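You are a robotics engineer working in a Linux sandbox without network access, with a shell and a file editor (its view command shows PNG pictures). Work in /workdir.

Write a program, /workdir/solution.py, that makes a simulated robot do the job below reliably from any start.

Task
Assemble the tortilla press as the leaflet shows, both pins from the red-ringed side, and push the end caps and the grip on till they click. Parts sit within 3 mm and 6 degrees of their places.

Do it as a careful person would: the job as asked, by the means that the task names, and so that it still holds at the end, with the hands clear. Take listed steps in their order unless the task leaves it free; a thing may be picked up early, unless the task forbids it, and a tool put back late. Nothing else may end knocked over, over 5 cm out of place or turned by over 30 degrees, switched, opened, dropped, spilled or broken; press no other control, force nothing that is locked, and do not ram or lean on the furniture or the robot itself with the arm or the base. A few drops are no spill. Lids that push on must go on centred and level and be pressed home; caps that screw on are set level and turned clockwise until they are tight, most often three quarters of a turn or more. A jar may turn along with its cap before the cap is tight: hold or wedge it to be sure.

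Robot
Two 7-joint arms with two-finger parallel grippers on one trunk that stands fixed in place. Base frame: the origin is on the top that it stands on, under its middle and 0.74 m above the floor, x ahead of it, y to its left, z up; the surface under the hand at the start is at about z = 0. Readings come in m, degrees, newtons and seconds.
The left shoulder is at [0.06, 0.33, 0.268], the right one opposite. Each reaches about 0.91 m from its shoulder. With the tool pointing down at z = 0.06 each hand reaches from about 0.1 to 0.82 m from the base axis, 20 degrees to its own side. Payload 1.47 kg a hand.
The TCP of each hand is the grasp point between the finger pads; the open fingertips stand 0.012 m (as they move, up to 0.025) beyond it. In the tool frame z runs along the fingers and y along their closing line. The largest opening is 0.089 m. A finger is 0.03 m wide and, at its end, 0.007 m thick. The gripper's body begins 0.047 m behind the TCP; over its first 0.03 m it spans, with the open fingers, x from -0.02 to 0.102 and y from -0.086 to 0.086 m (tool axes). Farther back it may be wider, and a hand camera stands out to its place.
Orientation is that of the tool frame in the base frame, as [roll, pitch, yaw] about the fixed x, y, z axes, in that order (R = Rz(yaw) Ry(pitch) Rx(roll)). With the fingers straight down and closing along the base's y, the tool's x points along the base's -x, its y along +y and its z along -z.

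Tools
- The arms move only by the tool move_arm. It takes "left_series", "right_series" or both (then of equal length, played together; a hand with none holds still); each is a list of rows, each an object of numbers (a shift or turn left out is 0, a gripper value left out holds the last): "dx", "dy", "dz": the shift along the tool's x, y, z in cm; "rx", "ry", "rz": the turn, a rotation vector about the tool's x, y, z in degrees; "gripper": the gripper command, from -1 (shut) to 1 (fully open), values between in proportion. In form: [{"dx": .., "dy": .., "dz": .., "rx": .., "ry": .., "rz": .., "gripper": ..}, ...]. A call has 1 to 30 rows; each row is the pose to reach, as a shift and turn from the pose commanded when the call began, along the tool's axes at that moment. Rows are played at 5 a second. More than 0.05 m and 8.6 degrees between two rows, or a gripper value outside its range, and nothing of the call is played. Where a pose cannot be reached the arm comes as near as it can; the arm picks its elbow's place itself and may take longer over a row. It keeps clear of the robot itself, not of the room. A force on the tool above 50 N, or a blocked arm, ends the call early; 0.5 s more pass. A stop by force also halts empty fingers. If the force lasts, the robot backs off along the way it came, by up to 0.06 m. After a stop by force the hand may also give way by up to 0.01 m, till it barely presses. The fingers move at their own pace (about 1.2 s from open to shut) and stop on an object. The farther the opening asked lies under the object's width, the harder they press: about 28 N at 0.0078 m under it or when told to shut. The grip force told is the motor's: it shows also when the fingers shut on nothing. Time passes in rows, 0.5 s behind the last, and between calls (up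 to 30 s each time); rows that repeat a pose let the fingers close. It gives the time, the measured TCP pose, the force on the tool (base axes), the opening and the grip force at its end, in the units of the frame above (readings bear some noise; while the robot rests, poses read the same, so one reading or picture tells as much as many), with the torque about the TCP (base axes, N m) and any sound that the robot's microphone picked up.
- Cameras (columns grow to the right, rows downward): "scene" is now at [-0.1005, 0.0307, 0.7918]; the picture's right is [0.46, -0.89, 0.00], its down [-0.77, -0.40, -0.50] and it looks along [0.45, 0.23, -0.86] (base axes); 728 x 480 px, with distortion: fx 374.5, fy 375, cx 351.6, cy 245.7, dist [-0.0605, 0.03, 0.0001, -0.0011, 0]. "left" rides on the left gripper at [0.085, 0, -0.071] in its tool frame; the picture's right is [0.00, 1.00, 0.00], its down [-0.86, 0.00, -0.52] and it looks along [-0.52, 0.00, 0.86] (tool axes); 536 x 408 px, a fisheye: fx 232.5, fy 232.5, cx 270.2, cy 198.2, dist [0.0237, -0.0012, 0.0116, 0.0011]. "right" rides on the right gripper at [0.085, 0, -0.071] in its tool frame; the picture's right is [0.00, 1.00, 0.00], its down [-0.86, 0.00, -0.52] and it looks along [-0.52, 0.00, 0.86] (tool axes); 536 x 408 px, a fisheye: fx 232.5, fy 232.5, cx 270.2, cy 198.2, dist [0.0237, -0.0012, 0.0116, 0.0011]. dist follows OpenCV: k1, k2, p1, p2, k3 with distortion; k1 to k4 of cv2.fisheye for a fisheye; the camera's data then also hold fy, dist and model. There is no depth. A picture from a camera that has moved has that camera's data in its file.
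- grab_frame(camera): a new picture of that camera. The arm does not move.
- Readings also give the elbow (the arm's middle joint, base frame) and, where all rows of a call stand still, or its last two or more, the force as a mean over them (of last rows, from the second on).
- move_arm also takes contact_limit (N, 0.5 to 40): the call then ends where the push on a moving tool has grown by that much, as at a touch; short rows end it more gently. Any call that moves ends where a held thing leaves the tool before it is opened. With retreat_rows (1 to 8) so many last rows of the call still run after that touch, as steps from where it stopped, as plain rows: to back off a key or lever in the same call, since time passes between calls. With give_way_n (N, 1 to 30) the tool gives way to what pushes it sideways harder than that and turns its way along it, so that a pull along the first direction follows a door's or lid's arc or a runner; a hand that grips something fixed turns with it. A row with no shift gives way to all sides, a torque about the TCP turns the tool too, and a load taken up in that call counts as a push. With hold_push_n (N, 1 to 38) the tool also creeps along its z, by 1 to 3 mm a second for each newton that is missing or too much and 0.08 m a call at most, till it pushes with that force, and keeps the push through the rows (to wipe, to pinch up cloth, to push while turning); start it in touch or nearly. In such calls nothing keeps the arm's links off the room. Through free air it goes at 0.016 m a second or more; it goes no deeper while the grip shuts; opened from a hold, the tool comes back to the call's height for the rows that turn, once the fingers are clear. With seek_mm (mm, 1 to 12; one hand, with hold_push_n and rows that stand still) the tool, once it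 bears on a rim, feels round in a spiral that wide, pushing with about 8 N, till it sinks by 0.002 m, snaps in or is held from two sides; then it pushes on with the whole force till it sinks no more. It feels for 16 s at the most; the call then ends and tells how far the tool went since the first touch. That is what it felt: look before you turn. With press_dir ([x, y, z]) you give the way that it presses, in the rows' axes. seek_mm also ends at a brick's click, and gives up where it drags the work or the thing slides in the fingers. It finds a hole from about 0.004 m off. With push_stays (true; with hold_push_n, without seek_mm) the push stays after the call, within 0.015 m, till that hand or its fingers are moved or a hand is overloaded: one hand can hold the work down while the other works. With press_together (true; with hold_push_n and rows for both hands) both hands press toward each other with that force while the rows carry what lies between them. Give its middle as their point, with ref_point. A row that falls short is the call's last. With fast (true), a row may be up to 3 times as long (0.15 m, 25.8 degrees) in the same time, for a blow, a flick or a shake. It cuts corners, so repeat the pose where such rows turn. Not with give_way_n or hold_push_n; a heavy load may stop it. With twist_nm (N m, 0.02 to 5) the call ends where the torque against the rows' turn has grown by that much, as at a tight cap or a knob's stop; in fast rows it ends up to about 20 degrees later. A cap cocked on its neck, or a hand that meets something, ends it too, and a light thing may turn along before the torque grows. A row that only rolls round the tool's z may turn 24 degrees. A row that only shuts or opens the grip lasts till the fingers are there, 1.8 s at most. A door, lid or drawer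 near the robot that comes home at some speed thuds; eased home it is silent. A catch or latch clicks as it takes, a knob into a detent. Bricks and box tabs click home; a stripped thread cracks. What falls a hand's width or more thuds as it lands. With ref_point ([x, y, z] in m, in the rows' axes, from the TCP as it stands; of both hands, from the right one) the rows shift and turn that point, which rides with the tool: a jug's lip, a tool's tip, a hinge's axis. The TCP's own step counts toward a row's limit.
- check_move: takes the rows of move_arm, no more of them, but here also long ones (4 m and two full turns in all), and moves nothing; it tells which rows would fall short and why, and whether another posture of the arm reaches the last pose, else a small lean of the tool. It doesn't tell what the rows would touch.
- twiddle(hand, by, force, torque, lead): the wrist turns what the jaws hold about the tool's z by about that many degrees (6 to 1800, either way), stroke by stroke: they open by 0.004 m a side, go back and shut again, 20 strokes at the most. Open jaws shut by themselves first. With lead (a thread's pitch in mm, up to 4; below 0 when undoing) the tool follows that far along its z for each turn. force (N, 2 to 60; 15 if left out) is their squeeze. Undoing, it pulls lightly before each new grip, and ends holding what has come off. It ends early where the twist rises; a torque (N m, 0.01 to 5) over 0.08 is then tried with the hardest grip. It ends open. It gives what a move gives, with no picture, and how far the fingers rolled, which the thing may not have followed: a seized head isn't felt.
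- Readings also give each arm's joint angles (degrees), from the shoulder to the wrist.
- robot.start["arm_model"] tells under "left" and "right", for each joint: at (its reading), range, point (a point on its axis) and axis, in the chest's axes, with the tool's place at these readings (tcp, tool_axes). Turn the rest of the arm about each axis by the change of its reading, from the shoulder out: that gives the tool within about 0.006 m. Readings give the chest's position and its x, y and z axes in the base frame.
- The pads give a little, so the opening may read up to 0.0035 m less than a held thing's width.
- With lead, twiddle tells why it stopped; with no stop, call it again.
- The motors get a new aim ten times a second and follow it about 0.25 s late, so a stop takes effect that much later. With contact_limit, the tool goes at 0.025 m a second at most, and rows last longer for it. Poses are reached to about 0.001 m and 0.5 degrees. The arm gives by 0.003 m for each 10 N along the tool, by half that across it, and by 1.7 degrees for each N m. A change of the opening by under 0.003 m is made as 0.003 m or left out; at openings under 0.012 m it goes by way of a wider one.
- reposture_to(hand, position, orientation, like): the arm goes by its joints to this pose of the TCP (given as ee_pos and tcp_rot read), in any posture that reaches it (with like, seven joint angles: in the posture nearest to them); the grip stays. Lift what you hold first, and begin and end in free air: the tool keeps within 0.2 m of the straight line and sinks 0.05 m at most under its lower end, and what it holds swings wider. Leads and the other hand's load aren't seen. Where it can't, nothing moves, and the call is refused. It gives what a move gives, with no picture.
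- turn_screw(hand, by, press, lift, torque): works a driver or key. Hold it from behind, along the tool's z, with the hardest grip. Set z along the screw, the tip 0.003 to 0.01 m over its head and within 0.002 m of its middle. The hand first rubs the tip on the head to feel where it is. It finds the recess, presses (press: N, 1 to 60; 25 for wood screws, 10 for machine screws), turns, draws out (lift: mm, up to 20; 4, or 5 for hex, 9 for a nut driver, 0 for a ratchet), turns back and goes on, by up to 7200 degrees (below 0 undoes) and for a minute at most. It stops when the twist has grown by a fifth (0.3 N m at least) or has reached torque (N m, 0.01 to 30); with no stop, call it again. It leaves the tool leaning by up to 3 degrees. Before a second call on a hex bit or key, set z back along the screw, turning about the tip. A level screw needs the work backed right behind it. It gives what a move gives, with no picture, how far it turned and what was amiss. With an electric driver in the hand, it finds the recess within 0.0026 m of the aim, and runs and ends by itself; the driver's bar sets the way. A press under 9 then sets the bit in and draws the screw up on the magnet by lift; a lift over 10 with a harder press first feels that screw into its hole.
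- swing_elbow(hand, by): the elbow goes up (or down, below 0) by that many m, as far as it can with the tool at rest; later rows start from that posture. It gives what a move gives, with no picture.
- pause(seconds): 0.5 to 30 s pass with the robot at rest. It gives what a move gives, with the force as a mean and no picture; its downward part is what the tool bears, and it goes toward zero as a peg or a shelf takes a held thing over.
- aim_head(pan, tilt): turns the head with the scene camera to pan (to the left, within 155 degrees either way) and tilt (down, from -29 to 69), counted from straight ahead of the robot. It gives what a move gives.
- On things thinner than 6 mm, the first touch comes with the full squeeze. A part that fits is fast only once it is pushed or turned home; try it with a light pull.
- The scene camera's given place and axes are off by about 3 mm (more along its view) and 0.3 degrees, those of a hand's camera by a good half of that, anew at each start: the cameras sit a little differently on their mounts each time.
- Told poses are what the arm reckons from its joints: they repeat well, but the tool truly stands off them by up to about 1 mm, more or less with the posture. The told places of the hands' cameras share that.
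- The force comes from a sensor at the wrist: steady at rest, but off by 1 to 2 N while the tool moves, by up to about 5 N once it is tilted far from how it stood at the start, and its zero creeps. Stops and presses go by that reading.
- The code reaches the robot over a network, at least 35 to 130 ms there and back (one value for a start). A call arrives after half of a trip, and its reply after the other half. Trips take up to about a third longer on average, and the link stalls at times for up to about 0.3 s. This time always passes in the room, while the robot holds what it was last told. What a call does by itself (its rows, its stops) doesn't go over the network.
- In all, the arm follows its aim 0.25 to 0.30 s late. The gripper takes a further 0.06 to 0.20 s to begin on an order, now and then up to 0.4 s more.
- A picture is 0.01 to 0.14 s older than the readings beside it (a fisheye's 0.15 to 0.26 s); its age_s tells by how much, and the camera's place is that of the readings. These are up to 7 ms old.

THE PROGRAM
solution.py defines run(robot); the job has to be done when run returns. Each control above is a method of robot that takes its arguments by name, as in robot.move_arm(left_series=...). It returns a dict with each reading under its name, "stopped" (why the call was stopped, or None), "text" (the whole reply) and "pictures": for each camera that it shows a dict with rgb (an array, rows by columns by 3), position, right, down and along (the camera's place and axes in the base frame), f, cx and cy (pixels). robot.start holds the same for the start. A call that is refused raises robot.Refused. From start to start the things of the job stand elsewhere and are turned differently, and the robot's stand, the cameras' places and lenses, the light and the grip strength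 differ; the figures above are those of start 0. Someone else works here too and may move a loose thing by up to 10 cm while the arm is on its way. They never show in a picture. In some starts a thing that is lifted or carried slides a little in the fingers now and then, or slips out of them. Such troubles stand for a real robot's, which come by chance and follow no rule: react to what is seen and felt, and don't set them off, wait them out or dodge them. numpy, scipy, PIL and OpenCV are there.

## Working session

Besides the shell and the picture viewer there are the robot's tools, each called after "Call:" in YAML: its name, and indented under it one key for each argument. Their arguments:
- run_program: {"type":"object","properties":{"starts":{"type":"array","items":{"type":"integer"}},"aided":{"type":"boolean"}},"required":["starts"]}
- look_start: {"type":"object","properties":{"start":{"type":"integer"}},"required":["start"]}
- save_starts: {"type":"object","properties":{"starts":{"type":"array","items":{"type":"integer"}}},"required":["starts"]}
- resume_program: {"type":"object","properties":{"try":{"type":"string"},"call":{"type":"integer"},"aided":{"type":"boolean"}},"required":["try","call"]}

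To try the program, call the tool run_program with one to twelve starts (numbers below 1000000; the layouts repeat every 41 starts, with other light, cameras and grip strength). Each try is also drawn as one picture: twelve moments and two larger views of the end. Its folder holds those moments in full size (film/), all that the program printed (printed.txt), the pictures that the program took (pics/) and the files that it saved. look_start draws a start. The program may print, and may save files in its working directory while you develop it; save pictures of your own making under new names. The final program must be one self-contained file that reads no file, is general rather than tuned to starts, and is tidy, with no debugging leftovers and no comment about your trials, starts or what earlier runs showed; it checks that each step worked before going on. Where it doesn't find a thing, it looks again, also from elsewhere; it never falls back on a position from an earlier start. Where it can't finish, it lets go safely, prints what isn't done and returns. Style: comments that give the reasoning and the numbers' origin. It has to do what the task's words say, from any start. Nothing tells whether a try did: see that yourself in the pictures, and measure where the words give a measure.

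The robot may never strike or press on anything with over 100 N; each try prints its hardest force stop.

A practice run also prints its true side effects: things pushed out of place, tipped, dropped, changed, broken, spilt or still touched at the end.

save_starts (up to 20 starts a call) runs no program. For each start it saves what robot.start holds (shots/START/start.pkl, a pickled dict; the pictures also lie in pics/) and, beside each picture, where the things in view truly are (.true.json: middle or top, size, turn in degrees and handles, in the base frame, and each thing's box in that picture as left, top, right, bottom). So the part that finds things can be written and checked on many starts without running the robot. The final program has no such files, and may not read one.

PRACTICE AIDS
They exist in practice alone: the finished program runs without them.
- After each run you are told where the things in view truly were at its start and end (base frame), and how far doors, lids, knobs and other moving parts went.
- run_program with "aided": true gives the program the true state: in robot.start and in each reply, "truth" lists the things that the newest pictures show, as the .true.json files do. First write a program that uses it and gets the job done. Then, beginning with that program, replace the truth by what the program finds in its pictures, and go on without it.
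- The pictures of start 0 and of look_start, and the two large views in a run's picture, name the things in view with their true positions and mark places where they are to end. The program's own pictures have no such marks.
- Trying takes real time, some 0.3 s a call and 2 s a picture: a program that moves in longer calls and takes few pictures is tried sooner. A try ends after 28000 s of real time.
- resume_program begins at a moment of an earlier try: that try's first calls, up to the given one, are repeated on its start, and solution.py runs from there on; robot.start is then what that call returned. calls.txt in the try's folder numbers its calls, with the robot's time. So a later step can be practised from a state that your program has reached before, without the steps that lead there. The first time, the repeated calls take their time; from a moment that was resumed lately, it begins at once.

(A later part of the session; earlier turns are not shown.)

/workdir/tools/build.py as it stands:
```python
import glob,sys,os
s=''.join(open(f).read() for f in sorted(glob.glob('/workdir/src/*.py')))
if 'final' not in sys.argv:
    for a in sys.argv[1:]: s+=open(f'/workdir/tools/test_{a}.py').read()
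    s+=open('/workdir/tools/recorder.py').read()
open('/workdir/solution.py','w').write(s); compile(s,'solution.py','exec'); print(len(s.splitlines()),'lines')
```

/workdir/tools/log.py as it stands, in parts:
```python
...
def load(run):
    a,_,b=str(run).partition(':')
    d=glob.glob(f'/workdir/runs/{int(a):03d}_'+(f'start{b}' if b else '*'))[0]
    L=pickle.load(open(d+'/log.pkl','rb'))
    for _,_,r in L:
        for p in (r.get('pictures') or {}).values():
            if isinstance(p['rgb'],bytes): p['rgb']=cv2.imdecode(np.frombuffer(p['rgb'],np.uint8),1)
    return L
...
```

```bash
cd /workdir && cat src/k_job.py
```

```text
# ----------------------------------------------------------------------------
# The job
# ----------------------------------------------------------------------------

class Job:
    def __init__(self, robot):
        self.link, self.room = Link(robot), Room()
        self.arms = {side: Arm(self.link, self.room, side) for side in SHOULDER}
        for side, arm in self.arms.items():
            arm.other = self.arms[OTHER[side]]
        self.sight, self.planner = Sight(self.link, self.room, self.arms), Planner(self.room)

    def pick(self, arm, part, G, seat):
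        """Grips the part and lifts it. Gives False, with the hand empty, if it lies otherwise than planned."""
        kind, planned, seated = part.kind, part.pose, part.carrier is not None
        for _ in range(3):
            before = part.pose
            arm.go(pose(HOVER) @ part.pose @ G, kind.opening, [part.pose @ G])
            picture = self.sight.look(arm.side)
            if self.sight.track_lying(part, picture) is False:
                self.sight.find(part, picture)
                return False
            if np.any(np.greater(gap(planned, part.pose), (0.015, 15))):
                return False
            if np.all(np.less(gap(before, part.pose), (0.004, 4))):
                break
        # If the grip fails, the part is searched anew; a small one on the press can't have gone far.
        part.inspected = seated and kind not in LARGE
        if not arm.descend(part.pose @ G, 6):
            raise Mishap(f"the fingers met something on their way down to the {part.name}")
        width = arm.grip()
        # The lever's bar is 11.4 mm wide and 15 mm high, so the jaws tell if it has fallen on its side.
        # On the press it may also lie on an edge; it settles on a face when it is laid on the table.
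        rolled = kind is LEVERS and 14.2 * MM < width < (21 if seated else 17) * MM
        if abs(width - kind.width) > 2.2 * MM and not rolled:
            raise Mishap(f"the fingers didn't close on the {part.name}")
        arm.load, part.inspected, part.bound, part.home = part, True, False, None if seated else part.pose
        part.put(part.pose, arm)
        # What is already on the press has to come off the way that it went on.
        if seated and not arm.line(moved(arm.pose, seat.outward(self.room.base.pose)), 0.004, contact_limit=8):
            self.leave(arm, self.room.base)
            raise Mishap(f"the {part.name} doesn't come off the press")
        arm.lift(0.045)
        if rolled and not seated:
            self.roll_over(arm)
        return arm.load is part

    def roll_over(self, arm):
        """No hand can turn the lever by a right angle close to the table. So it is passed to the other
        hand, which lays it down upright."""
        lever, taker = arm.load, arm.other
        lever.put(lever.pose @ shift(z=-2.3 * MM), arm)
        giving, taking, T = self.planner.handover(arm.side, lever)
        arm.go(giving)
        taker.go(taking @ shift(z=-0.05), LEVERS.opening + 6 * MM)
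        if not taker.line(taking, 0.005, contact_limit=6) or abs(taker.grip() - LEVERS.width) > 2.2 * MM:
            taker.release(LEVERS.opening + 6 * MM)
            taker.line(taking @ shift(z=-0.05))
            raise Mishap("the other hand didn't get hold of the lever")
        arm.release(LEVERS.opening + 6 * MM)
        taker.load, lever.home = lever, None
        lever.put(T, taker)
        arm.line(giving @ shift(z=-0.05))
        self.lay(taker, self.planner.resting_place(taker.side, lever))
        lever.inspected = False

    def leave(self, arm, carrier=None):
        part = arm.load
        arm.release(part.kind.opening)
        part.put(part.pose, carrier)
        arm.lift(0.045)

    def lay(self, arm, place):
        """Lays what the hand holds on the table."""
        part = arm.load
        arm.go(pose(HOVER) @ place @ inv(part.offset))
        part.inspected = self.sight.track_load(arm, self.sight.look(arm.side))
        self.lower(arm, place)
        self.leave(arm)
        part.put(place)

    def lower(self, arm, place):
        """Lowers the load till its weight is off the hand and it presses with some 3 N, for which the arm
        gives by up to 4 mm. Tells how far above its place it stopped. A mere brush may stop it too, so it
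        goes on once more; a lever that has tipped in the fingers is then pressed level, which takes 4 N."""
        goal = place @ inv(arm.load.offset)
        near, below = pose(0.006 * UP) @ goal, pose(-0.004 * UP) @ goal
        for limit in {PLATES: (7, 7), LEVERS: (4, 9)}.get(arm.load.kind, (4, 4)):
            arm.follow(steps(arm.pose, near, 0.005) + steps(near, below, 0.002), contact_limit=limit)
            height = arm.load.pose[2, 3] - place[2, 3]
            if height < 0.003:
                break
        return height

    def fetch(self, part, seat):
        """Gets the part into a hand that can bring it to its seat."""
        self.inspect_base()
        if isinstance(part.carrier, Arm):
            if part.bound:
                return part.carrier
            self.recover(lay_down=True)
        for _ in range(6):
            if not part.inspected:
                self.sight.inspect(part)
            ways, holds = self.planner.direct(part, seat), self.planner.holds(part)
            # Grey on grey, the lever's ends don't show well on the press; on the table they do.
            by_table = not ways or part.kind is LEVERS and part.carrier is not None
            if by_table or ways[0][0] > 2:
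                aside = self.planner.lay_aside(part, seat, holds[:8]) if holds else None
                if aside and (by_table or aside[0] + (3 if part.kind is PINS else 1) < ways[0][0]):
                    _, side, G, place = aside
                    if self.pick(self.arms[side], part, G, seat):
                        self.lay(self.arms[side], place)
                    continue
            if not ways:
                part.inspected = part.carrier is not None
                self.make_reachable()
                raise Mishap(f"no hand can take the {part.name} to its place")
            _, side, G = ways[0]
            if self.pick(self.arms[side], part, G, seat):
                part.bound = True
                return self.arms[side]
        raise Mishap(f"the {part.name} couldn't be taken up")

    def inspect_base(self):
        """After a search, the base's place is only roughly known. A disc in the hand would hide it."""
        if not self.room.base.inspected:
            self.recover(lay_down=any(part.carrier in self.arms.values() for part in self.room.parts[:2]))
            self.sight.inspect(self.room.base)

    def measure_base(self, picture):
        if self.sight.track_base(picture) is False:
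            self.sight.find(self.room.base, picture)
            raise Mishap("the base wasn't where it had been")

    def present(self, arm, seat):
        way = seat.way(self.room.base.pose) @ inv(arm.load.offset)
        arm.go(way[0], then=way[1:])
        self.align(arm, seat)

    def align(self, arm, seat):
        """Brings the load to the stand-off before its seat. Load and press are measured in the same
        picture, so that the errors of the arm and the camera's place cancel."""
        part, lever = arm.load, self.room.parts[2]
        for _ in range(4):
            picture = self.sight.look(arm.side)
            if self.sight.track_load(arm, picture) is False:
                raise Mishap(f"the {part.name} doesn't sit in the fingers as it should")
            self.measure_base(picture)
            press = self.room.base.pose
            if part.kind is GRIPS:
                # The lever has play on its pin, so the grip is lined up with the lever itself.
                lever.offset = flat(*lever.offset[:2, 3], yaw_of(lever.offset), LEVER_SEAT.pose[2, 3])
                self.sight.track(lever, picture, (0.5, 0.5, 0, 0, 0, 0.7), (1, 1, 0, 0, 0, 3))
                press = lever.pose @ inv(LEVER_SEAT.pose)
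            goal = seat.way(press)[1] @ inv(part.offset)
            distance, angle = gap(arm.pose, goal)
            if not arm.descend(goal, 5):
                raise Mishap(f"the {part.name} met something before its place")
            if distance < 0.003 and angle < 2:
                break

    def let_go(self, arm, seat):
        """Leaves the load on the press and looks from above whether it stays in its seat."""
        part, base = arm.load, self.room.base
        self.leave(arm, base)
        part.put(base.pose @ seat.pose, base)
        picture = self.sight.look(arm.side)
        self.measure_base(picture)
        if not self.sight.track(part, picture, (1.5, 1.5, 0, 0, 0, 1), (6, 6, 0, 0, 0, 5)):
            self.sight.find(part, picture)
            raise Mishap(f"the {part.name} didn't stay on the press")
        if not seat.holds(part):
            raise Mishap(f"the {part.name} isn't quite in its place")

    def lay_in(self, part, seat):
        """Liner, plate and lever are lowered into their seats. If a lug or an eye lands on an ear,
        it is tried 2 mm (1 degree about the dish's middle) to either side."""
        base, aim = self.room.base, seat
        arm = self.fetch(part, seat)
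        self.present(arm, seat)
        for turned in (1, -1, None):
            arm.way_out = arm.pose
            if self.lower(arm, base.pose @ aim.pose) < 0.003:
                return self.let_go(arm, seat)
            arm.draw_back()
            if turned:
                aim = seat.at(turn("z", turned) @ seat.pose)
                self.align(arm, aim)
        raise Mishap(f"the {part.name} stopped above its seat")

    def slide(self, arm, seat, force, beyond):
        """Pushes the load along its axis to its seat. Tells by how much it stopped short."""
        place = self.room.base.pose @ seat.pose
        inward = -unit(seat.outward(self.room.base.pose))
        if arm.way_out is None:
            arm.way_out = arm.pose
        arm.line(moved(place, beyond * inward) @ inv(arm.load.offset), 0.004, contact_limit=force)
        return (place - arm.measured @ arm.load.offset)[:3, 3] @ inward

    def insert_pin(self, pin, k):
        """A pin slides in loosely; 5 N is less than moves the press. The camera looks down on its tip and
        tells its height least well, so a tip that meets the ear is tried higher and lower."""
        hinged, seat = self.room.parts[1 + k], PIN_SEATS[k]
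        if pin.carrier is not self.room.base and not SEATS[1 + k].holds(hinged):
            self.recover(lay_down=True)
            self.lay_in(hinged, SEATS[1 + k])
        arm, aim, blocked = self.fetch(pin, seat), seat, 0
        self.present(arm, seat)
        for tipped in (2.5, -2.5, 5, 8, None):
            short = self.slide(arm, aim, 5, 0.001)
            # Under 30 mm short, the tip is through the hinged part, and only has to find the far ear's hole.
            if 0.003 < short < 0.03:
                short = self.slide(arm, aim, 7, 0.002)
            if short < 0.003:
                return self.let_go(arm, seat)
            arm.draw_back()
            # 35 to 55 mm short, the tip is through the ear, and it is the hinged part that is in its way.
            blocked += 0.035 < short < 0.055
            if blocked == 2:
                self.recover(lay_down=True)
                self.lay_in(hinged, SEATS[1 + k])
                break
            if tipped:
                aim = seat.at(seat.pose @ turn("y", tipped))
                self.align(arm, aim)
        raise Mishap("the pin didn't go through")

    def track_pin(self, pin, k, picture):
        """In its ears, a pin can only have slid along them."""
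        guesses = ((self.room.base.pose @ PIN_SEATS[k].pose @ shift(out * MM), 8, 0.1) for out in range(0, 25, 5))
        return self.sight.track(pin, picture, (2, 0.5, 0.3, 0, 0, 0.5), (6, 0.5, 0.3, 0, 0, 2), guesses=guesses)

    def put_cap(self, pin, cap, k):
        """The cap goes on up to its catch and then takes the loose pin along for the last 2 mm. If the pin
        has gone farther, the cap isn't on and would fall off; it is then tried higher and lower."""
        seat = CAP_SEATS[k]
        for raised in (0, 0.8, -0.8):
            if not PIN_SEATS[k].holds(pin):
                self.recover(lay_down=True)
                self.insert_pin(pin, k)
            arm, aim = self.fetch(cap, seat), seat.at(shift(z=raised * MM) @ seat.pose)
            self.present(arm, aim)
            short = self.slide(arm, aim, 5, 0)
            seen = self.track_pin(pin, k, self.sight.look(arm.side))
            if seen and short + (pin.offset - PIN_SEATS[k].pose)[0, 3] < 0.006:
                return self.let_go(arm, seat)
            arm.draw_back()
            self.track_pin(pin, k, self.sight.look(arm.side))
        raise Mishap("the cap didn't go onto the pin")

    def worker(self, tools, opening):
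        """The arm and the one of these tool poses at the press that suit each other best."""
        ways = [(cost + 0.5 * gap(arm.pose, self.room.base.pose @ G)[0], arm, G) for arm in self.arms.values()
                for cost, G in zip(self.planner.working(arm.side, tools, opening), tools)]
        cost, arm, G = min(ways, key=lambda way: way[0])
        if not np.isfinite(cost):
            self.make_reachable()
            raise Mishap("no hand reaches its place at the press")
        return arm, G

    def click_cap(self, pin, cap, tools):
        """The cap's catch takes more force than would push the press away, so one hand squeezes
        the pin's head and the cap together."""
        base = self.room.base
        self.inspect_base()
        arm, G = self.worker(tools, OPEN)
        arm.go(pose(0.7 * HOVER) @ base.pose @ G, OPEN, [base.pose @ G])
        picture = self.sight.look(arm.side)
        self.measure_base(picture)
        for part in (pin, cap):
            self.sight.track(part, picture, (1.5, 0.5, 0.3, 0, 0, 0.5), (6, 0.5, 0.3, 0, 0, 2))
        head, end = pin.offset[0, 3] + PIN.high[0], cap.offset[0, 3] + CAP.low[0]
        if not arm.descend(base.pose @ shift((head + end) / 2) @ G, 4):
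            raise Mishap("the jaws didn't go over the pin and its cap")
        self.link.heard = ""
        length = arm.grip()
        # The pair may have play between the ears; it is left with the pin's head against its ear.
        arm.line(base.pose @ shift(-0.001) @ G, 0.002)
        arm.release(OPEN)
        arm.lift(0.05)
        # Clicked together they measure 81.3 mm in the jaws, loose 2 mm more.
        if "snap" not in self.link.heard and not 0.0795 < length < 0.0822:
            raise Mishap("the cap didn't click")

    def push_grip(self, grip):
        """The grip clicks at 16 N and the press slides at 9 N, so the other hand holds it by an ear."""
        base, lever, seat = self.room.base, self.room.parts[2], GRIP_SEAT
        arm = self.fetch(grip, seat)
        holder = arm.other
        costs = self.planner.holding(arm.side, base.pose @ seat.pose @ inv(grip.offset))[0]
        if not np.isfinite(costs.min()):
            raise Mishap("the other hand can't hold the press")
        G = HOLDS[costs.argmin()]
        self.present(arm, seat)
        holder.go(pose(HOVER) @ base.pose @ G, HOLD_OPENING)
        self.measure_base(self.sight.look(holder.side))
        if not holder.descend(base.pose @ G, 6):
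            raise Mishap("the fingers met something on their way down to the ear")
        holder.grip()
        # The spigot's taper catches the grip from 2 mm off; if it doesn't, the grip is tried all round that.
        for across, up in ((0, 0), (0, 2.5), (0, -2.5), (2.5, 1), (-2.5, 1), (0, 5)):
            aim = seat.at(shift(across * MM, 0, up * MM) @ seat.pose)
            self.align(arm, aim)
            if self.slide(arm, aim.at(lever.offset @ inv(LEVER_SEAT.pose) @ aim.pose), 8, -0.045) < 0.05:
                break
            arm.draw_back()
        else:
            raise Mishap("the grip didn't go onto the lever")
        if self.slide(arm, seat, 10, -0.006) > 0.012:
            raise Mishap("the grip sticks on the lever")
        # Both arms give by some 0.5 mm for each newton, so the hand aims well beyond the seat.
        self.link.heard = ""
        for beyond in (0.012, 0.016, 0.020, 0.025):
            self.slide(arm, seat, 28, beyond)
            if "snap" in self.link.heard or arm.push > 27:
                break
        arm.ease()
        if "snap" not in self.link.heard:
            raise Mishap("the grip didn't click")
        arm.release(grip.kind.opening)
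        grip.put(base.pose @ seat.pose, base)
        holder.release(HOLD_OPENING)
        holder.lift(0.06)
        arm.lift(0.06)

    def askew(self, part, seat, picture):
        """How far a hinged part's middle lies to the side of its place."""
        if not self.sight.track(part, picture, (1.5, 1.5, 0, 0, 0, 1), (6, 3, 0, 0, 0, 5)):
            raise Mishap(f"the {part.name} doesn't show in its place")
        return abs(apply(part.offset, part.kind.middle)[0] - apply(seat.pose, part.kind.middle)[0])

    def true_up(self, *hinged):
        """Plate and lever have some degrees of play on their pins. The finished press is looked over, and a
        part that is off by over half of the 3 mm allowed is gripped and drawn straight."""
        base = self.room.base
        for _ in range(4):
            self.inspect_base()
            picture = self.sight.view(apply(base.pose, BASE.hull), UP, 0.15)
            if picture is None:
                raise Mishap("no hand gets a view of the press")
            self.measure_base(picture)
            off, part, seat = max(((self.askew(*pair, picture), *pair) for pair in hinged), key=lambda item: item[0])
            if off < 1.6 * MM:
                return
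            arm, G = self.worker([seat.pose @ G for G in part.kind.grasps], part.kind.opening)
            arm.go(pose(HOVER) @ base.pose @ G, part.kind.opening, [base.pose @ G])
            picture = self.sight.look(arm.side)
            self.measure_base(picture)
            self.askew(part, seat, picture)
            start = part.pose @ inv(seat.pose) @ G
            if not arm.descend(start, 6):
                raise Mishap(f"the fingers met something on their way down to the {part.name}")
            arm.grip()
            # Only the swing is undone: along the press, the pin holds the part.
            along = apply(inv(base.pose), start[:3, 3])[1] - G[1, 3]
            arm.line(base.pose @ shift(0, along) @ G, 0.002)
            arm.release(part.kind.opening)
            part.put(base.pose @ seat.pose, base)
            arm.lift(0.06)
        raise Mishap("the plate or the lever doesn't stay straight")

    def make_reachable(self):
        """Draws the press to where the arms get at both its hinges and at the lever's end. That can be done
        as long as the lever's pin isn't in the jaws' way."""
        if self.room.parts[5].carrier:
            return
        for thing in [self.room.base] + self.room.parts:
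            if not thing.inspected:
                self.sight.inspect(thing)
        for _ in range(3):
            way = self.planner.work_place()
            if way is None:
                return
            side, G, places = way
            arm, base = self.arms[side], self.room.base
            arm.go(pose(1.5 * HOVER) @ base.pose @ G, TOW_OPENING, np.array(places[::3]) @ G)
            self.measure_base(self.sight.look(side))
            goal = base.pose @ G
            if not arm.descend(goal, 6):
                raise Mishap("the fingers met something on their way down to the base")
            arm.grip()
            arm.follow([goal @ inv(G) @ inv(places[0]) @ T @ G for T in places[1:] + places[-1:]])
            place = arm.measured @ inv(G)
            base.put(flat(*place[:2, 3], yaw_of(place)))
            arm.release(TOW_OPENING)
            arm.lift(0.075)
            base.inspected = False
            picture = self.sight.view(apply(base.pose, BASE.hull), UP, 0.14) or self.sight.look(side)
            base.inspected = bool(self.sight.track_base(picture))
            self.inspect_base()
            self.sight.track(self.room.parts[1], picture, (1.5, 1.5, 0, 0, 0, 1), (6, 6, 0, 0, 0, 3))

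    def recover(self, lay_down):
        """Gets both hands out of the work. A load stays in its hand, unless it is to be gripped anew."""
        for arm in sorted(self.arms.values(), key=lambda arm: arm.load is None):
            if arm.load is None and (arm.gripping or arm.opening < 0.02):
                arm.release(max(arm.opening + 14 * MM, 0.035))
            elif arm.load and not arm.draw_back():
                self.leave(arm, self.room.base)
            if arm.pose[2, 3] < 0.11:
                arm.lift(0.12 - arm.pose[2, 3])
        for arm in self.arms.values():
            if arm.met is not None:
                spot, arm.met = arm.met, None
                self.sight.review(spot)
            if arm.load and lay_down:
                self.lay(arm, self.planner.resting_place(arm.side, arm.load))

    def attempt(self, step, *arguments):
        for count in range(8):
            try:
                if count:
                    self.recover(lay_down=count % 2 == 0)
                return step(*arguments)
            except Mishap as mishap:
                print("Mishap:", mishap)
                trouble = mishap
        raise trouble

    def assemble(self):
        liner, plate, lever, grip, *small = self.room.parts
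        tasks = [("find the parts", self.sight.survey), ("lay in the liner", self.lay_in, liner, LINER_SEAT),
                 ("lay on the plate", self.lay_in, plate, PLATE_SEAT), ("place the press", self.make_reachable)]
        for k, hinge in enumerate(("plate", "lever")):
            pin, cap = small[k], small[2 + k]
            tasks += [("lay in the lever", self.lay_in, lever, LEVER_SEAT)] * k
            tasks += [(f"pin the {hinge}", self.insert_pin, pin, k),
                      (f"cap the {hinge}'s pin", self.put_cap, pin, cap, k),
                      (f"click the {hinge}'s cap", self.click_cap, pin, cap, SQUEEZES[k])]
        tasks += [("push on the grip", self.push_grip, grip),
                  ("true up the plate and the lever", self.true_up, (plate, PLATE_SEAT), (grip, GRIP_SEAT))]
        for k, (_, *step) in enumerate(tasks):
            try:
                self.attempt(*step)
            except Mishap:
                print("Not done:", ", ".join(task[0] for task in tasks[k:]))
                with contextlib.suppress(Mishap):
                    self.attempt(self.recover, True)
                return
        print("Done: the press is assembled.")


def run(robot):
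    Job(robot).assemble()
```

```bash
cd /workdir && python3 tools/build.py && cat tools/score.py && python3 - <<'EOF'
import pickle
c=pickle.load(open('/tmp/walls.pkl','rb')); c.pop('034:192',None); pickle.dump(c,open('/tmp/walls.pkl','wb'))
EOF
```

```text
2379 lines
"""score.py RUN...: end state (mm, deg) of aided runs in the press's frame, less the nominal place."""
import sys,glob,pickle,numpy as np
NOM={'press liner':[(16.5,0,35)],'pressing plate':[(0,-20,41)],'press lever':[(0,2,62)],'lever grip':[(0,-97,62)],
 'press pin':[(1,-115,38.5),(1,115,61.5)],'end cap':[(-32.5,-115,38.5),(-32.5,115,61.5)]}
for run in sys.argv[1:]:
  for d in sorted(glob.glob(f'/workdir/runs/{int(run):03d}_*')):
    try: L=pickle.load(open(d+'/log.pkl','rb'))
    except Exception: continue
    seen={}
    for _,_,r in L:
        by={}
        for x in r.get('truth') or []: by.setdefault(x['name'],[]).append(x)
        seen.update(by)
    if 'tortilla press base' not in seen: continue
    b=seen['tortilla press base'][0]; a=np.radians(b['yaw']); R=np.array([[np.cos(a),-np.sin(a),0],[np.sin(a),np.cos(a),0],[0,0,1]])
    out=[];worst=0
    for n,noms in NOM.items():
        for x in seen.get(n,[]):
            p=R.T@(np.array(x['centre'])-[*b['centre'][:2],0])*1000
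            e=min((p-np.array(q) for q in noms),key=np.linalg.norm)
            if n in('press pin','end cap'): out.append(f"{n[-3:]} {e[0]:.0f}"+("" if np.linalg.norm(e[1:])<3 else " OFF"))
            else: out.append(f"{n.split()[-1]}({e[0]:.1f} {e[1]:.1f} {e[2]:.0f}|{(x['yaw']-b['yaw']+180)%360-180:.0f})")
            worst=max(worst,np.linalg.norm(e))
    print(d.split('/')[-1].replace('start',''),' '.join(out) if worst<30 else 'UNFINISHED', '  <<<' if worst>3 else '')
```

Call:
run_program:
  starts: [192,240,241,242,243,244,245,246,247,248,249,250]
  aided: true

```text
start 192: the program ran to its end; ended at 528 s after 340 calls; force stops 0; side effects: none; picture: runs/035_start192/film.png
truly, at the start (base frame, m): tortilla press base middle [0.358, -0.15, 0.036], turned -39.0 degrees; press liner middle [0.521, -0.275, 0.011], turned -136.0 degrees; pressing plate middle [0.211, -0.002, 0.013], turned -45.0 degrees; press lever middle [0.147, 0.167, 0.008], turned -50.0 degrees; press pin middle [0.64, -0.355, 0.02], turned 14.0 degrees; press pin middle [0.697, -0.341, 0.02], turned -166.0 degrees; lever grip middle [0.04, 0.187, 0.011], turned -79.0 degrees; end cap middle [0.464, -0.44, 0.01], turned -16.0 degrees; end cap middle [0.535, -0.49, 0.01], turned -36.0 degrees; leaflet middle [0.585, 0.044, 0.133], turned -43.0 degrees; pin rest middle [0.667, -0.342, 0.011], turned -76.0 degrees
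truly, at the end (base frame, m): tortilla press base middle [0.36, -0.148, 0.036], turned -39.0 degrees; press liner middle [0.372, -0.158, 0.035], turned -39.0 degrees; pressing plate middle [0.347, -0.163, 0.041], turned -39.0 degrees; press lever middle [0.361, -0.146, 0.062], turned -39.0 degrees; press pin middle [0.288, -0.238, 0.038], turned 51.0 degrees; press pin middle [0.434, -0.059, 0.062], turned -129.0 degrees; lever grip middle [0.299, -0.223, 0.062], turned -39.0 degrees; end cap middle [0.408, -0.038, 0.062], turned -126.0 degrees; end cap middle [0.262, -0.216, 0.038], turned 51.0 degrees; leaflet middle [0.585, 0.044, 0.133], turned -43.0 degrees; pin rest middle [0.667, -0.341, 0.011], turned -77.0 degrees

END calls=340 t=528.3 cpu=52

start 240: the program ran to its end; ended at 465 s after 287 calls; force stops 0; side effects: none; picture: runs/035_start240/film.png
truly, at the start (base frame, m): tortilla press base middle [0.437, -0.269, 0.036], turned -93.0 degrees; press liner middle [0.347, -0.462, 0.011], turned 179.0 degrees; pressing plate middle [0.348, -0.05, 0.013], turned -80.0 degrees; press lever middle [0.347, 0.096, 0.008], turned -84.0 degrees; press pin middle [0.379, -0.602, 0.02], turned -2.0 degrees; press pin middle [0.438, -0.603, 0.02], turned 178.0 degrees; lever grip middle [0.311, 0.186, 0.011], turned -62.0 degrees; end cap middle [0.24, -0.598, 0.01], turned -126.0 degrees; end cap middle [0.286, -0.598, 0.01], turned -123.0 degrees; pin rest middle [0.408, -0.596, 0.011], turned -92.0 degrees; leaflet middle [0.684, -0.25, 0.133], turned -90.0 degrees
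truly, at the end (base frame, m): tortilla press base middle [0.439, -0.27, 0.036], turned -93.0 degrees; press liner middle [0.438, -0.285, 0.035], turned -93.0 degrees; pressing plate middle [0.419, -0.268, 0.041], turned -93.0 degrees; press lever middle [0.441, -0.27, 0.062], turned -93.0 degrees; press pin middle [0.324, -0.266, 0.039], turned -3.0 degrees; press pin middle [0.554, -0.277, 0.062], turned 178.0 degrees; lever grip middle [0.343, -0.266, 0.062], turned -93.0 degrees; end cap middle [0.326, -0.232, 0.039], turned 179.0 degrees; end cap middle [0.556, -0.244, 0.062], turned -180.0 degrees; leaflet middle [0.684, -0.25, 0.133], turned -90.0 degrees; pin rest middle [0.409, -0.596, 0.011], turned -92.0 degrees
truly, parts that move: stove front left knob turns from 180 (shut) to 0 (open) degrees: 180 at the start, 180 to 180 on the way, 180 at the end

END calls=287 t=465.0 cpu=43

start 241: the program ran to its end; ended at 791 s after 461 calls; force stops 0; side effects: none; picture: runs/035_start241/film.png
truly, at the start (base frame, m): tortilla press base middle [0.375, -0.276, 0.036], turned -90.0 degrees; press liner middle [0.405, -0.469, 0.011], turned -180.0 degrees; pressing plate middle [0.409, -0.062, 0.013], turned 96.0 degrees; press lever middle [0.293, 0.101, 0.008], turned -96.0 degrees; press pin middle [0.455, -0.62, 0.02], turned 6.0 degrees; press pin middle [0.514, -0.614, 0.02], turned -174.0 degrees; lever grip middle [0.502, 0.131, 0.011], turned -68.0 degrees; end cap middle [0.266, -0.613, 0.01], turned -73.0 degrees; end cap middle [0.219, -0.61, 0.01], turned -56.0 degrees; leaflet middle [0.65, -0.233, 0.133], turned -94.0 degrees; pin rest middle [0.484, -0.611, 0.011], turned -84.0 degrees
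truly, at the end (base frame, m): tortilla press base middle [0.375, -0.273, 0.036], turned -92.0 degrees; press liner middle [0.374, -0.289, 0.035], turned -91.0 degrees; pressing plate middle [0.355, -0.273, 0.041], turned -92.0 degrees; press lever middle [0.293, 0.101, 0.008], turned -96.0 degrees; press pin middle [0.455, -0.62, 0.02], turned 6.0 degrees; press pin middle [0.26, -0.272, 0.053], turned 179.0 degrees; lever grip middle [0.502, 0.131, 0.011], turned -68.0 degrees; end cap middle [0.267, -0.613, 0.01], turned -74.0 degrees; end cap middle [0.219, -0.61, 0.01], turned -56.0 degrees; pin rest middle [0.483, -0.611, 0.011], turned -84.0 degrees; leaflet middle [0.65, -0.233, 0.133], turned -94.0 degrees
truly, parts that move: stove front left knob turns from 180 (shut) to 0 (open) degrees: 180 at the start, 180 to 180 on the way, 180 at the end
Not done: cap the plate's pin, click the plate's c
cap doesn't sit in fingers as it should x1; fingers didn't close on pin x3; no hand can take pin to its place x3; pin is nowhere to be seen x1
END calls=461 t=791.4 cpu=170

start 242: the program ran to its end; ended at 506 s after 316 calls; force stops 0; side effects: none; picture: runs/035_start242/film.png
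truly, at the start (base frame, m): tortilla press base middle [0.401, -0.162, 0.036], turned -86.0 degrees; press liner middle [0.391, -0.367, 0.011], turned 178.0 degrees; pressing plate middle [0.234, 0.059, 0.013], turned -180.0 degrees; press lever middle [0.305, 0.195, 0.008], turned -86.0 degrees; press pin middle [0.421, -0.521, 0.02], turned -1.0 degrees; press pin middle [0.48, -0.522, 0.02], turned 180.0 degrees; lever grip middle [0.465, 0.303, 0.011], turned -125.0 degrees; end cap middle [0.253, -0.451, 0.01], turned -118.0 degrees; end cap middle [0.188, -0.428, 0.01], turned -64.0 degrees; stove front left knob middle [0.186, -0.885, 0.117], turned to 180.0 degrees (shut 180.0, open 0.0); leaflet middle [0.665, -0.171, 0.133], turned -93.0 degrees; pin rest middle [0.451, -0.515, 0.011], turned -91.0 degrees
truly, at the end (base frame, m): tortilla press base middle [0.402, -0.162, 0.036], turned -86.0 degrees; press liner middle [0.403, -0.177, 0.035], turned -86.0 degrees; pressing plate middle [0.382, -0.163, 0.041], turned -87.0 degrees; press lever middle [0.404, -0.161, 0.062], turned -87.0 degrees; press pin middle [0.287, -0.17, 0.038], turned 4.0 degrees; press pin middle [0.517, -0.156, 0.062], turned -176.0 degrees; lever grip middle [0.305, -0.167, 0.062], turned -87.0 degrees; end cap middle [0.285, -0.136, 0.038], turned 4.0 degrees; end cap middle [0.515, -0.122, 0.062], turned 2.0 degrees; pin rest middle [0.451, -0.515, 0.011], turned -91.0 degrees; leaflet middle [0.665, -0.171, 0.133], turned -93.0 degrees
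truly, parts that move: stove front left knob turns from 180 (shut) to 0 (open) degrees: 180 at the start, 180 to 180 on the way, 180 at the end

END calls=316 t=506.1 cpu=46

start 243: the program ran to its end; ended at 503 s after 296 calls; force stops 0; side effects: none; picture: runs/035_start243/film.png
truly, at the start (base frame, m): tortilla press base middle [0.34, 0.246, 0.036], turned -92.0 degrees; press liner middle [0.282, 0.043, 0.011], turned -179.0 degrees; pressing plate middle [0.256, 0.479, 0.013], turned -92.0 degrees; press lever middle [0.219, 0.593, 0.008], turned -90.0 degrees; press pin middle [0.386, -0.146, 0.02], turned 37.0 degrees; press pin middle [0.433, -0.11, 0.02], turned -142.0 degrees; lever grip middle [0.225, 0.674, 0.011], turned -117.0 degrees; end cap middle [0.115, 0.05, 0.01], turned -78.0 degrees; end cap middle [0.29, -0.145, 0.01], turned -114.0 degrees; pin rest middle [0.405, -0.123, 0.011], turned -53.0 degrees; leaflet middle [0.584, 0.25, 0.133], turned -90.0 degrees
truly, at the end (base frame, m): tortilla press base middle [0.346, 0.087, 0.036], turned -94.0 degrees; press liner middle [0.344, 0.072, 0.035], turned -94.0 degrees; pressing plate middle [0.326, 0.089, 0.041], turned -94.0 degrees; press lever middle [0.347, 0.087, 0.062], turned -94.0 degrees; press pin middle [0.46, 0.078, 0.062], turned -4.0 degrees; press pin middle [0.231, 0.094, 0.038], turned 176.0 degrees; lever grip middle [0.248, 0.094, 0.062], turned -94.0 degrees; end cap middle [0.463, 0.112, 0.062], turned 176.0 degrees; end cap middle [0.233, 0.127, 0.038], turned -4.0 degrees; pin rest middle [0.406, -0.122, 0.011], turned -53.0 degrees; leaflet middle [0.584, 0.25, 0.133], turned -90.0 degrees
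truly, parts that move: stove front left knob turns from 180 (shut) to 0 (open) degrees: 180 at the start, 180 to 180 on the way, 180 at the end

END calls=296 t=503.1 cpu=63

start 244: the program ran to its end; ended at 610 s after 357 calls; force stops 0; side effects: none; picture: runs/035_start244/film.png
truly, at the start (base frame, m): tortilla press base middle [0.323, 0.257, 0.036], turned -89.0 degrees; press liner middle [0.293, 0.038, 0.011], turned -179.0 degrees; pressing plate middle [0.313, 0.476, 0.013], turned 83.0 degrees; press lever middle [0.263, 0.597, 0.008], turned -90.0 degrees; press pin middle [0.332, -0.096, 0.02], turned -38.0 degrees; press pin middle [0.379, -0.132, 0.02], turned 142.0 degrees; lever grip middle [0.361, 0.676, 0.011], turned -80.0 degrees; end cap middle [0.127, -0.048, 0.01], turned -130.0 degrees; end cap middle [0.231, -0.117, 0.01], turned -62.0 degrees; pin rest middle [0.36, -0.109, 0.011], turned -128.0 degrees; leaflet middle [0.584, 0.25, 0.133], turned -90.0 degrees
truly, at the end (base frame, m): tortilla press base middle [0.292, 0.179, 0.036], turned -59.0 degrees; press liner middle [0.301, 0.165, 0.035], turned -59.0 degrees; pressing plate middle [0.275, 0.168, 0.041], turned -59.0 degrees; press lever middle [0.293, 0.179, 0.062], turned -59.0 degrees; press pin middle [0.194, 0.118, 0.038], turned 31.0 degrees; press pin middle [0.391, 0.237, 0.061], turned -149.0 degrees; lever grip middle [0.209, 0.127, 0.062], turned -59.0 degrees; end cap middle [0.374, 0.266, 0.061], turned -149.0 degrees; end cap middle [0.177, 0.147, 0.038], turned 31.0 degrees; pin rest middle [0.36, -0.109, 0.011], turned -128.0 degrees; leaflet middle [0.584, 0.25, 0.133], turned -90.0 degrees
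truly, parts that move: stove front left knob turns from 180 (shut) to 0 (open) degrees: 180 at the start, 180 to 180 on the way, 180 at the end

END calls=357 t=609.6 cpu=71

start 245: the program ran to its end; ended at 481 s after 285 calls; force stops 0; side effects: none; picture: runs/035_start245/film.png
truly, at the start (base frame, m): tortilla press base middle [0.331, -0.061, 0.036], turned 90.0 degrees; press liner middle [0.414, -0.268, 0.011], turned -179.0 degrees; pressing plate middle [0.446, 0.169, 0.013], turned -79.0 degrees; press lever middle [0.379, 0.322, 0.008], turned -89.0 degrees; press pin middle [0.369, -0.409, 0.02], turned -15.0 degrees; press pin middle [0.426, -0.424, 0.02], turned 165.0 degrees; lever grip middle [0.499, 0.382, 0.011], turned -80.0 degrees; end cap middle [0.214, -0.328, 0.01], turned -85.0 degrees; end cap middle [0.2, -0.412, 0.01], turned -126.0 degrees; pin rest middle [0.399, -0.41, 0.011], turned -105.0 degrees; leaflet middle [0.684, -0.05, 0.133], turned -90.0 degrees
truly, at the end (base frame, m): tortilla press base middle [0.329, -0.062, 0.036], turned 91.0 degrees; press liner middle [0.33, -0.046, 0.035], turned 91.0 degrees; pressing plate middle [0.349, -0.062, 0.041], turned 90.0 degrees; press lever middle [0.327, -0.061, 0.062], turned 91.0 degrees; press pin middle [0.214, -0.061, 0.062], turned -179.0 degrees; press pin middle [0.444, -0.06, 0.038], turned 1.0 degrees; lever grip middle [0.426, -0.06, 0.062], turned 91.0 degrees; end cap middle [0.214, -0.095, 0.062], turned -1.0 degrees; end cap middle [0.445, -0.093, 0.038], turned -179.0 degrees; pin rest middle [0.399, -0.41, 0.011], turned -106.0 degrees; leaflet middle [0.684, -0.05, 0.133], turned -90.0 degrees
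truly, parts that move: stove front left knob turns from 180 (shut) to 0 (open) degrees: 180 at the start, 180 to 180 on the way, 180 at the end

END calls=285 t=481.3 cpu=51

start 246: the program ran to its end; ended at 537 s after 312 calls; force stops 0; side effects: none; picture: runs/035_start246/film.png
truly, at the start (base frame, m): tortilla press base middle [0.356, 0.252, 0.036], turned -88.0 degrees; press liner middle [0.331, 0.042, 0.011], turned -176.0 degrees; pressing plate middle [0.391, 0.467, 0.013], turned -179.0 degrees; press lever middle [0.352, 0.607, 0.008], turned -90.0 degrees; press pin middle [0.525, -0.005, 0.02], turned -11.0 degrees; press pin middle [0.583, -0.016, 0.02], turned 169.0 degrees; lever grip middle [0.416, 0.666, 0.011], turned -70.0 degrees; end cap middle [0.393, -0.125, 0.01], turned -118.0 degrees; end cap middle [0.185, -0.05, 0.01], turned -69.0 degrees; pin rest middle [0.555, -0.004, 0.011], turned -101.0 degrees; leaflet middle [0.645, 0.292, 0.133], turned -92.0 degrees
truly, at the end (base frame, m): tortilla press base middle [0.355, 0.175, 0.036], turned -79.0 degrees; press liner middle [0.357, 0.16, 0.035], turned -79.0 degrees; pressing plate middle [0.335, 0.171, 0.041], turned -79.0 degrees; press lever middle [0.355, 0.175, 0.062], turned -78.0 degrees; press pin middle [0.467, 0.196, 0.062], turned 11.0 degrees; press pin middle [0.242, 0.151, 0.038], turned -169.0 degrees; lever grip middle [0.258, 0.155, 0.062], turned -78.0 degrees; end cap middle [0.461, 0.229, 0.062], turned -167.0 degrees; end cap middle [0.235, 0.184, 0.038], turned 11.0 degrees; pin rest middle [0.556, -0.004, 0.011], turned -101.0 degrees; leaflet middle [0.645, 0.292, 0.133], turned -92.0 degrees
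truly, parts that move: stove front left knob turns from 180 (shut) to 0 (open) degrees: 180 at the start, 180 to 180 on the way, 180 at the end
base wasn't where it had been x1
END calls=312 t=536.6 cpu=67

start 247: the program ran to its end; ended at 475 s after 285 calls; force stops 0; side effects: none; picture: runs/035_start247/film.png
truly, at the start (base frame, m): tortilla press base middle [0.396, -0.132, 0.036], turned -43.0 degrees; press liner middle [0.529, -0.263, 0.011], turned -135.0 degrees; pressing plate middle [0.168, -0.044, 0.013], turned -42.0 degrees; press lever middle [0.146, 0.127, 0.008], turned -50.0 degrees; press pin middle [0.631, -0.353, 0.02], turned 30.0 degrees; press pin middle [0.683, -0.323, 0.02], turned -150.0 degrees; lever grip middle [0.053, 0.19, 0.011], turned -27.0 degrees; end cap middle [0.414, -0.424, 0.01], turned -79.0 degrees; end cap middle [0.614, -0.477, 0.01], turned -32.0 degrees; leaflet middle [0.573, 0.087, 0.133], turned -42.0 degrees; pin rest middle [0.654, -0.332, 0.011], turned -60.0 degrees
truly, at the end (base frame, m): tortilla press base middle [0.399, -0.129, 0.036], turned -43.0 degrees; press liner middle [0.41, -0.14, 0.035], turned -44.0 degrees; pressing plate middle [0.385, -0.144, 0.041], turned -44.0 degrees; press lever middle [0.4, -0.128, 0.062], turned -43.0 degrees; press pin middle [0.478, -0.046, 0.061], turned 47.0 degrees; press pin middle [0.321, -0.214, 0.038], turned -133.0 degrees; lever grip middle [0.332, -0.201, 0.062], turned -43.0 degrees; end cap middle [0.454, -0.023, 0.061], turned -133.0 degrees; end cap middle [0.296, -0.191, 0.038], turned -133.0 degrees; leaflet middle [0.573, 0.087, 0.133], turned -42.0 degrees; pin rest middle [0.654, -0.332, 0.011],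 turned -61.0 degrees
truly, parts that move: stove front left knob turns from 180 (shut) to 0 (open) degrees: 180 at the start, 180 to 180 on the way, 180 at the end

END calls=285 t=474.3 cpu=47

start 248: the program ran to its end; ended at 398 s after 256 calls; force stops 0; side effects: none; picture: runs/035_start248/film.png
truly, at the start (base frame, m): tortilla press base middle [0.376, -0.168, 0.036], turned -89.0 degrees; press liner middle [0.369, -0.363, 0.011], turned 177.0 degrees; pressing plate middle [0.434, 0.072, 0.013], turned -98.0 degrees; press lever middle [0.506, 0.208, 0.008], turned -92.0 degrees; press pin middle [0.425, -0.505, 0.02], turned -34.0 degrees; press pin middle [0.473, -0.538, 0.02], turned 146.0 degrees; lever grip middle [0.322, 0.216, 0.011], turned -75.0 degrees; end cap middle [0.205, -0.358, 0.01], turned -59.0 degrees; end cap middle [0.221, -0.502, 0.01], turned -80.0 degrees; pin rest middle [0.453, -0.516, 0.011], turned -124.0 degrees; leaflet middle [0.664, -0.151, 0.133], turned -91.0 degrees
truly, at the end (base frame, m): tortilla press base middle [0.38, -0.169, 0.036], turned -89.0 degrees; press liner middle [0.38, -0.185, 0.035], turned -89.0 degrees; pressing plate middle [0.359, -0.169, 0.041], turned -89.0 degrees; press lever middle [0.381, -0.168, 0.062], turned -89.0 degrees; press pin middle [0.495, -0.169, 0.062], turned 0.0 degrees; press pin middle [0.265, -0.172, 0.039], turned -179.0 degrees; lever grip middle [0.283, -0.17, 0.062], turned -89.0 degrees; end cap middle [0.494, -0.135, 0.062], turned -176.0 degrees; end cap middle [0.264, -0.138, 0.039], turned 1.0 degrees; pin rest middle [0.453, -0.516, 0.011], turned -124.0 degrees; leaflet middle [0.664, -0.151, 0.133], turned -91.0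 degrees
truly, parts that move: stove front left knob turns from 180 (shut) to 0 (open) degrees: 180 at the start, 180 to 180 on the way, 180 at the end

END calls=256 t=398.0 cpu=43

start 249: the program ran to its end; ended at 589 s after 337 calls; force stops 0; side effects: none; picture: runs/035_start249/film.png
truly, at the start (base frame, m): tortilla press base middle [0.308, -0.265, 0.036], turned -91.0 degrees; press liner middle [0.306, -0.454, 0.011], turned 180.0 degrees; pressing plate middle [0.245, -0.045, 0.013], turned 78.0 degrees; press lever middle [0.244, 0.103, 0.008], turned -82.0 degrees; press pin middle [0.321, -0.622, 0.02], turned 12.0 degrees; press pin middle [0.379, -0.61, 0.02], turned -168.0 degrees; lever grip middle [0.387, 0.162, 0.011], turned -98.0 degrees; end cap middle [0.171, -0.605, 0.01], turned -88.0 degrees; end cap middle [0.112, -0.623, 0.01], turned -107.0 degrees; leaflet middle [0.566, -0.113, 0.133], turned -90.0 degrees; stove front left knob middle [0.086, -0.985, 0.117], turned to 180.0 degrees (shut 180.0, open 0.0); pin rest middle [0.349, -0.61, 0.011], turned -78.0 degrees
truly, at the end (base frame, m): tortilla press base middle [0.305, -0.116, 0.036], turned -117.0 degrees; press liner middle [0.296, -0.131, 0.035], turned -117.0 degrees; pressing plate middle [0.286, -0.106, 0.041], turned -117.0 degrees; press lever middle [0.306, -0.116, 0.062], turned -117.0 degrees; press pin middle [0.202, -0.064, 0.039], turned -27.0 degrees; press pin middle [0.406, -0.169, 0.061], turned 153.0 degrees; lever grip middle [0.218, -0.07, 0.062], turned -117.0 degrees; end cap middle [0.217, -0.034, 0.039], turned -27.0 degrees; end cap middle [0.422, -0.139, 0.061], turned 153.0 degrees; leaflet middle [0.566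, -0.113, 0.133], turned -90.0 degrees
truly, parts that move: stove front left knob turns from 180 (shut) to 0 (open) degrees: 180 at the start, 180 to 180 on the way, 180 at the end

END calls=337 t=588.8 cpu=79

start 250: the program ran to its end; ended at 492 s after 293 calls; force stops 0; side effects: none; picture: runs/035_start250/film.png
truly, at the start (base frame, m): tortilla press base middle [0.269, 0.233, 0.036], turned -88.0 degrees; press liner middle [0.289, 0.04, 0.011], turned -180.0 degrees; pressing plate middle [0.235, 0.46, 0.013], turned -79.0 degrees; press lever middle [0.331, 0.606, 0.008], turned -95.0 degrees; press pin middle [0.326, -0.155, 0.02], turned 3.0 degrees; press pin middle [0.384, -0.152, 0.02], turned -177.0 degrees; lever grip middle [0.292, 0.709, 0.011], turned -107.0 degrees; end cap middle [0.294, -0.083, 0.01], turned -111.0 degrees; end cap middle [0.23, -0.15, 0.01], turned -91.0 degrees; leaflet middle [0.555, 0.183, 0.133], turned -88.0 degrees; pin rest middle [0.355, -0.147, 0.011], turned -87.0 degrees
truly, at the end (base frame, m): tortilla press base middle [0.268, 0.157, 0.036], turned -61.0 degrees; press liner middle [0.275, 0.144, 0.035], turned -61.0 degrees; pressing plate middle [0.25, 0.147, 0.041], turned -61.0 degrees; press lever middle [0.268, 0.157, 0.062], turned -61.0 degrees; press pin middle [0.369, 0.212, 0.062], turned 28.0 degrees; press pin middle [0.167, 0.1, 0.039], turned -151.0 degrees; lever grip middle [0.182, 0.109, 0.062], turned -61.0 degrees; end cap middle [0.352, 0.241, 0.062], turned -147.0 degrees; end cap middle [0.151, 0.13, 0.039], turned 29.0 degrees; pin rest middle [0.354, -0.147, 0.011], turned -87.0 degrees; leaflet middle [0.555, 0.183, 0.133], turned -88.0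 degrees
truly, parts that move: stove front left knob turns from 180 (shut) to 0 (open) degrees: 180 at the start, 180 to 180 on the way, 180 at the end
fingers didn't close on plate x1
END calls=293 t=491.8 cpu=60
```

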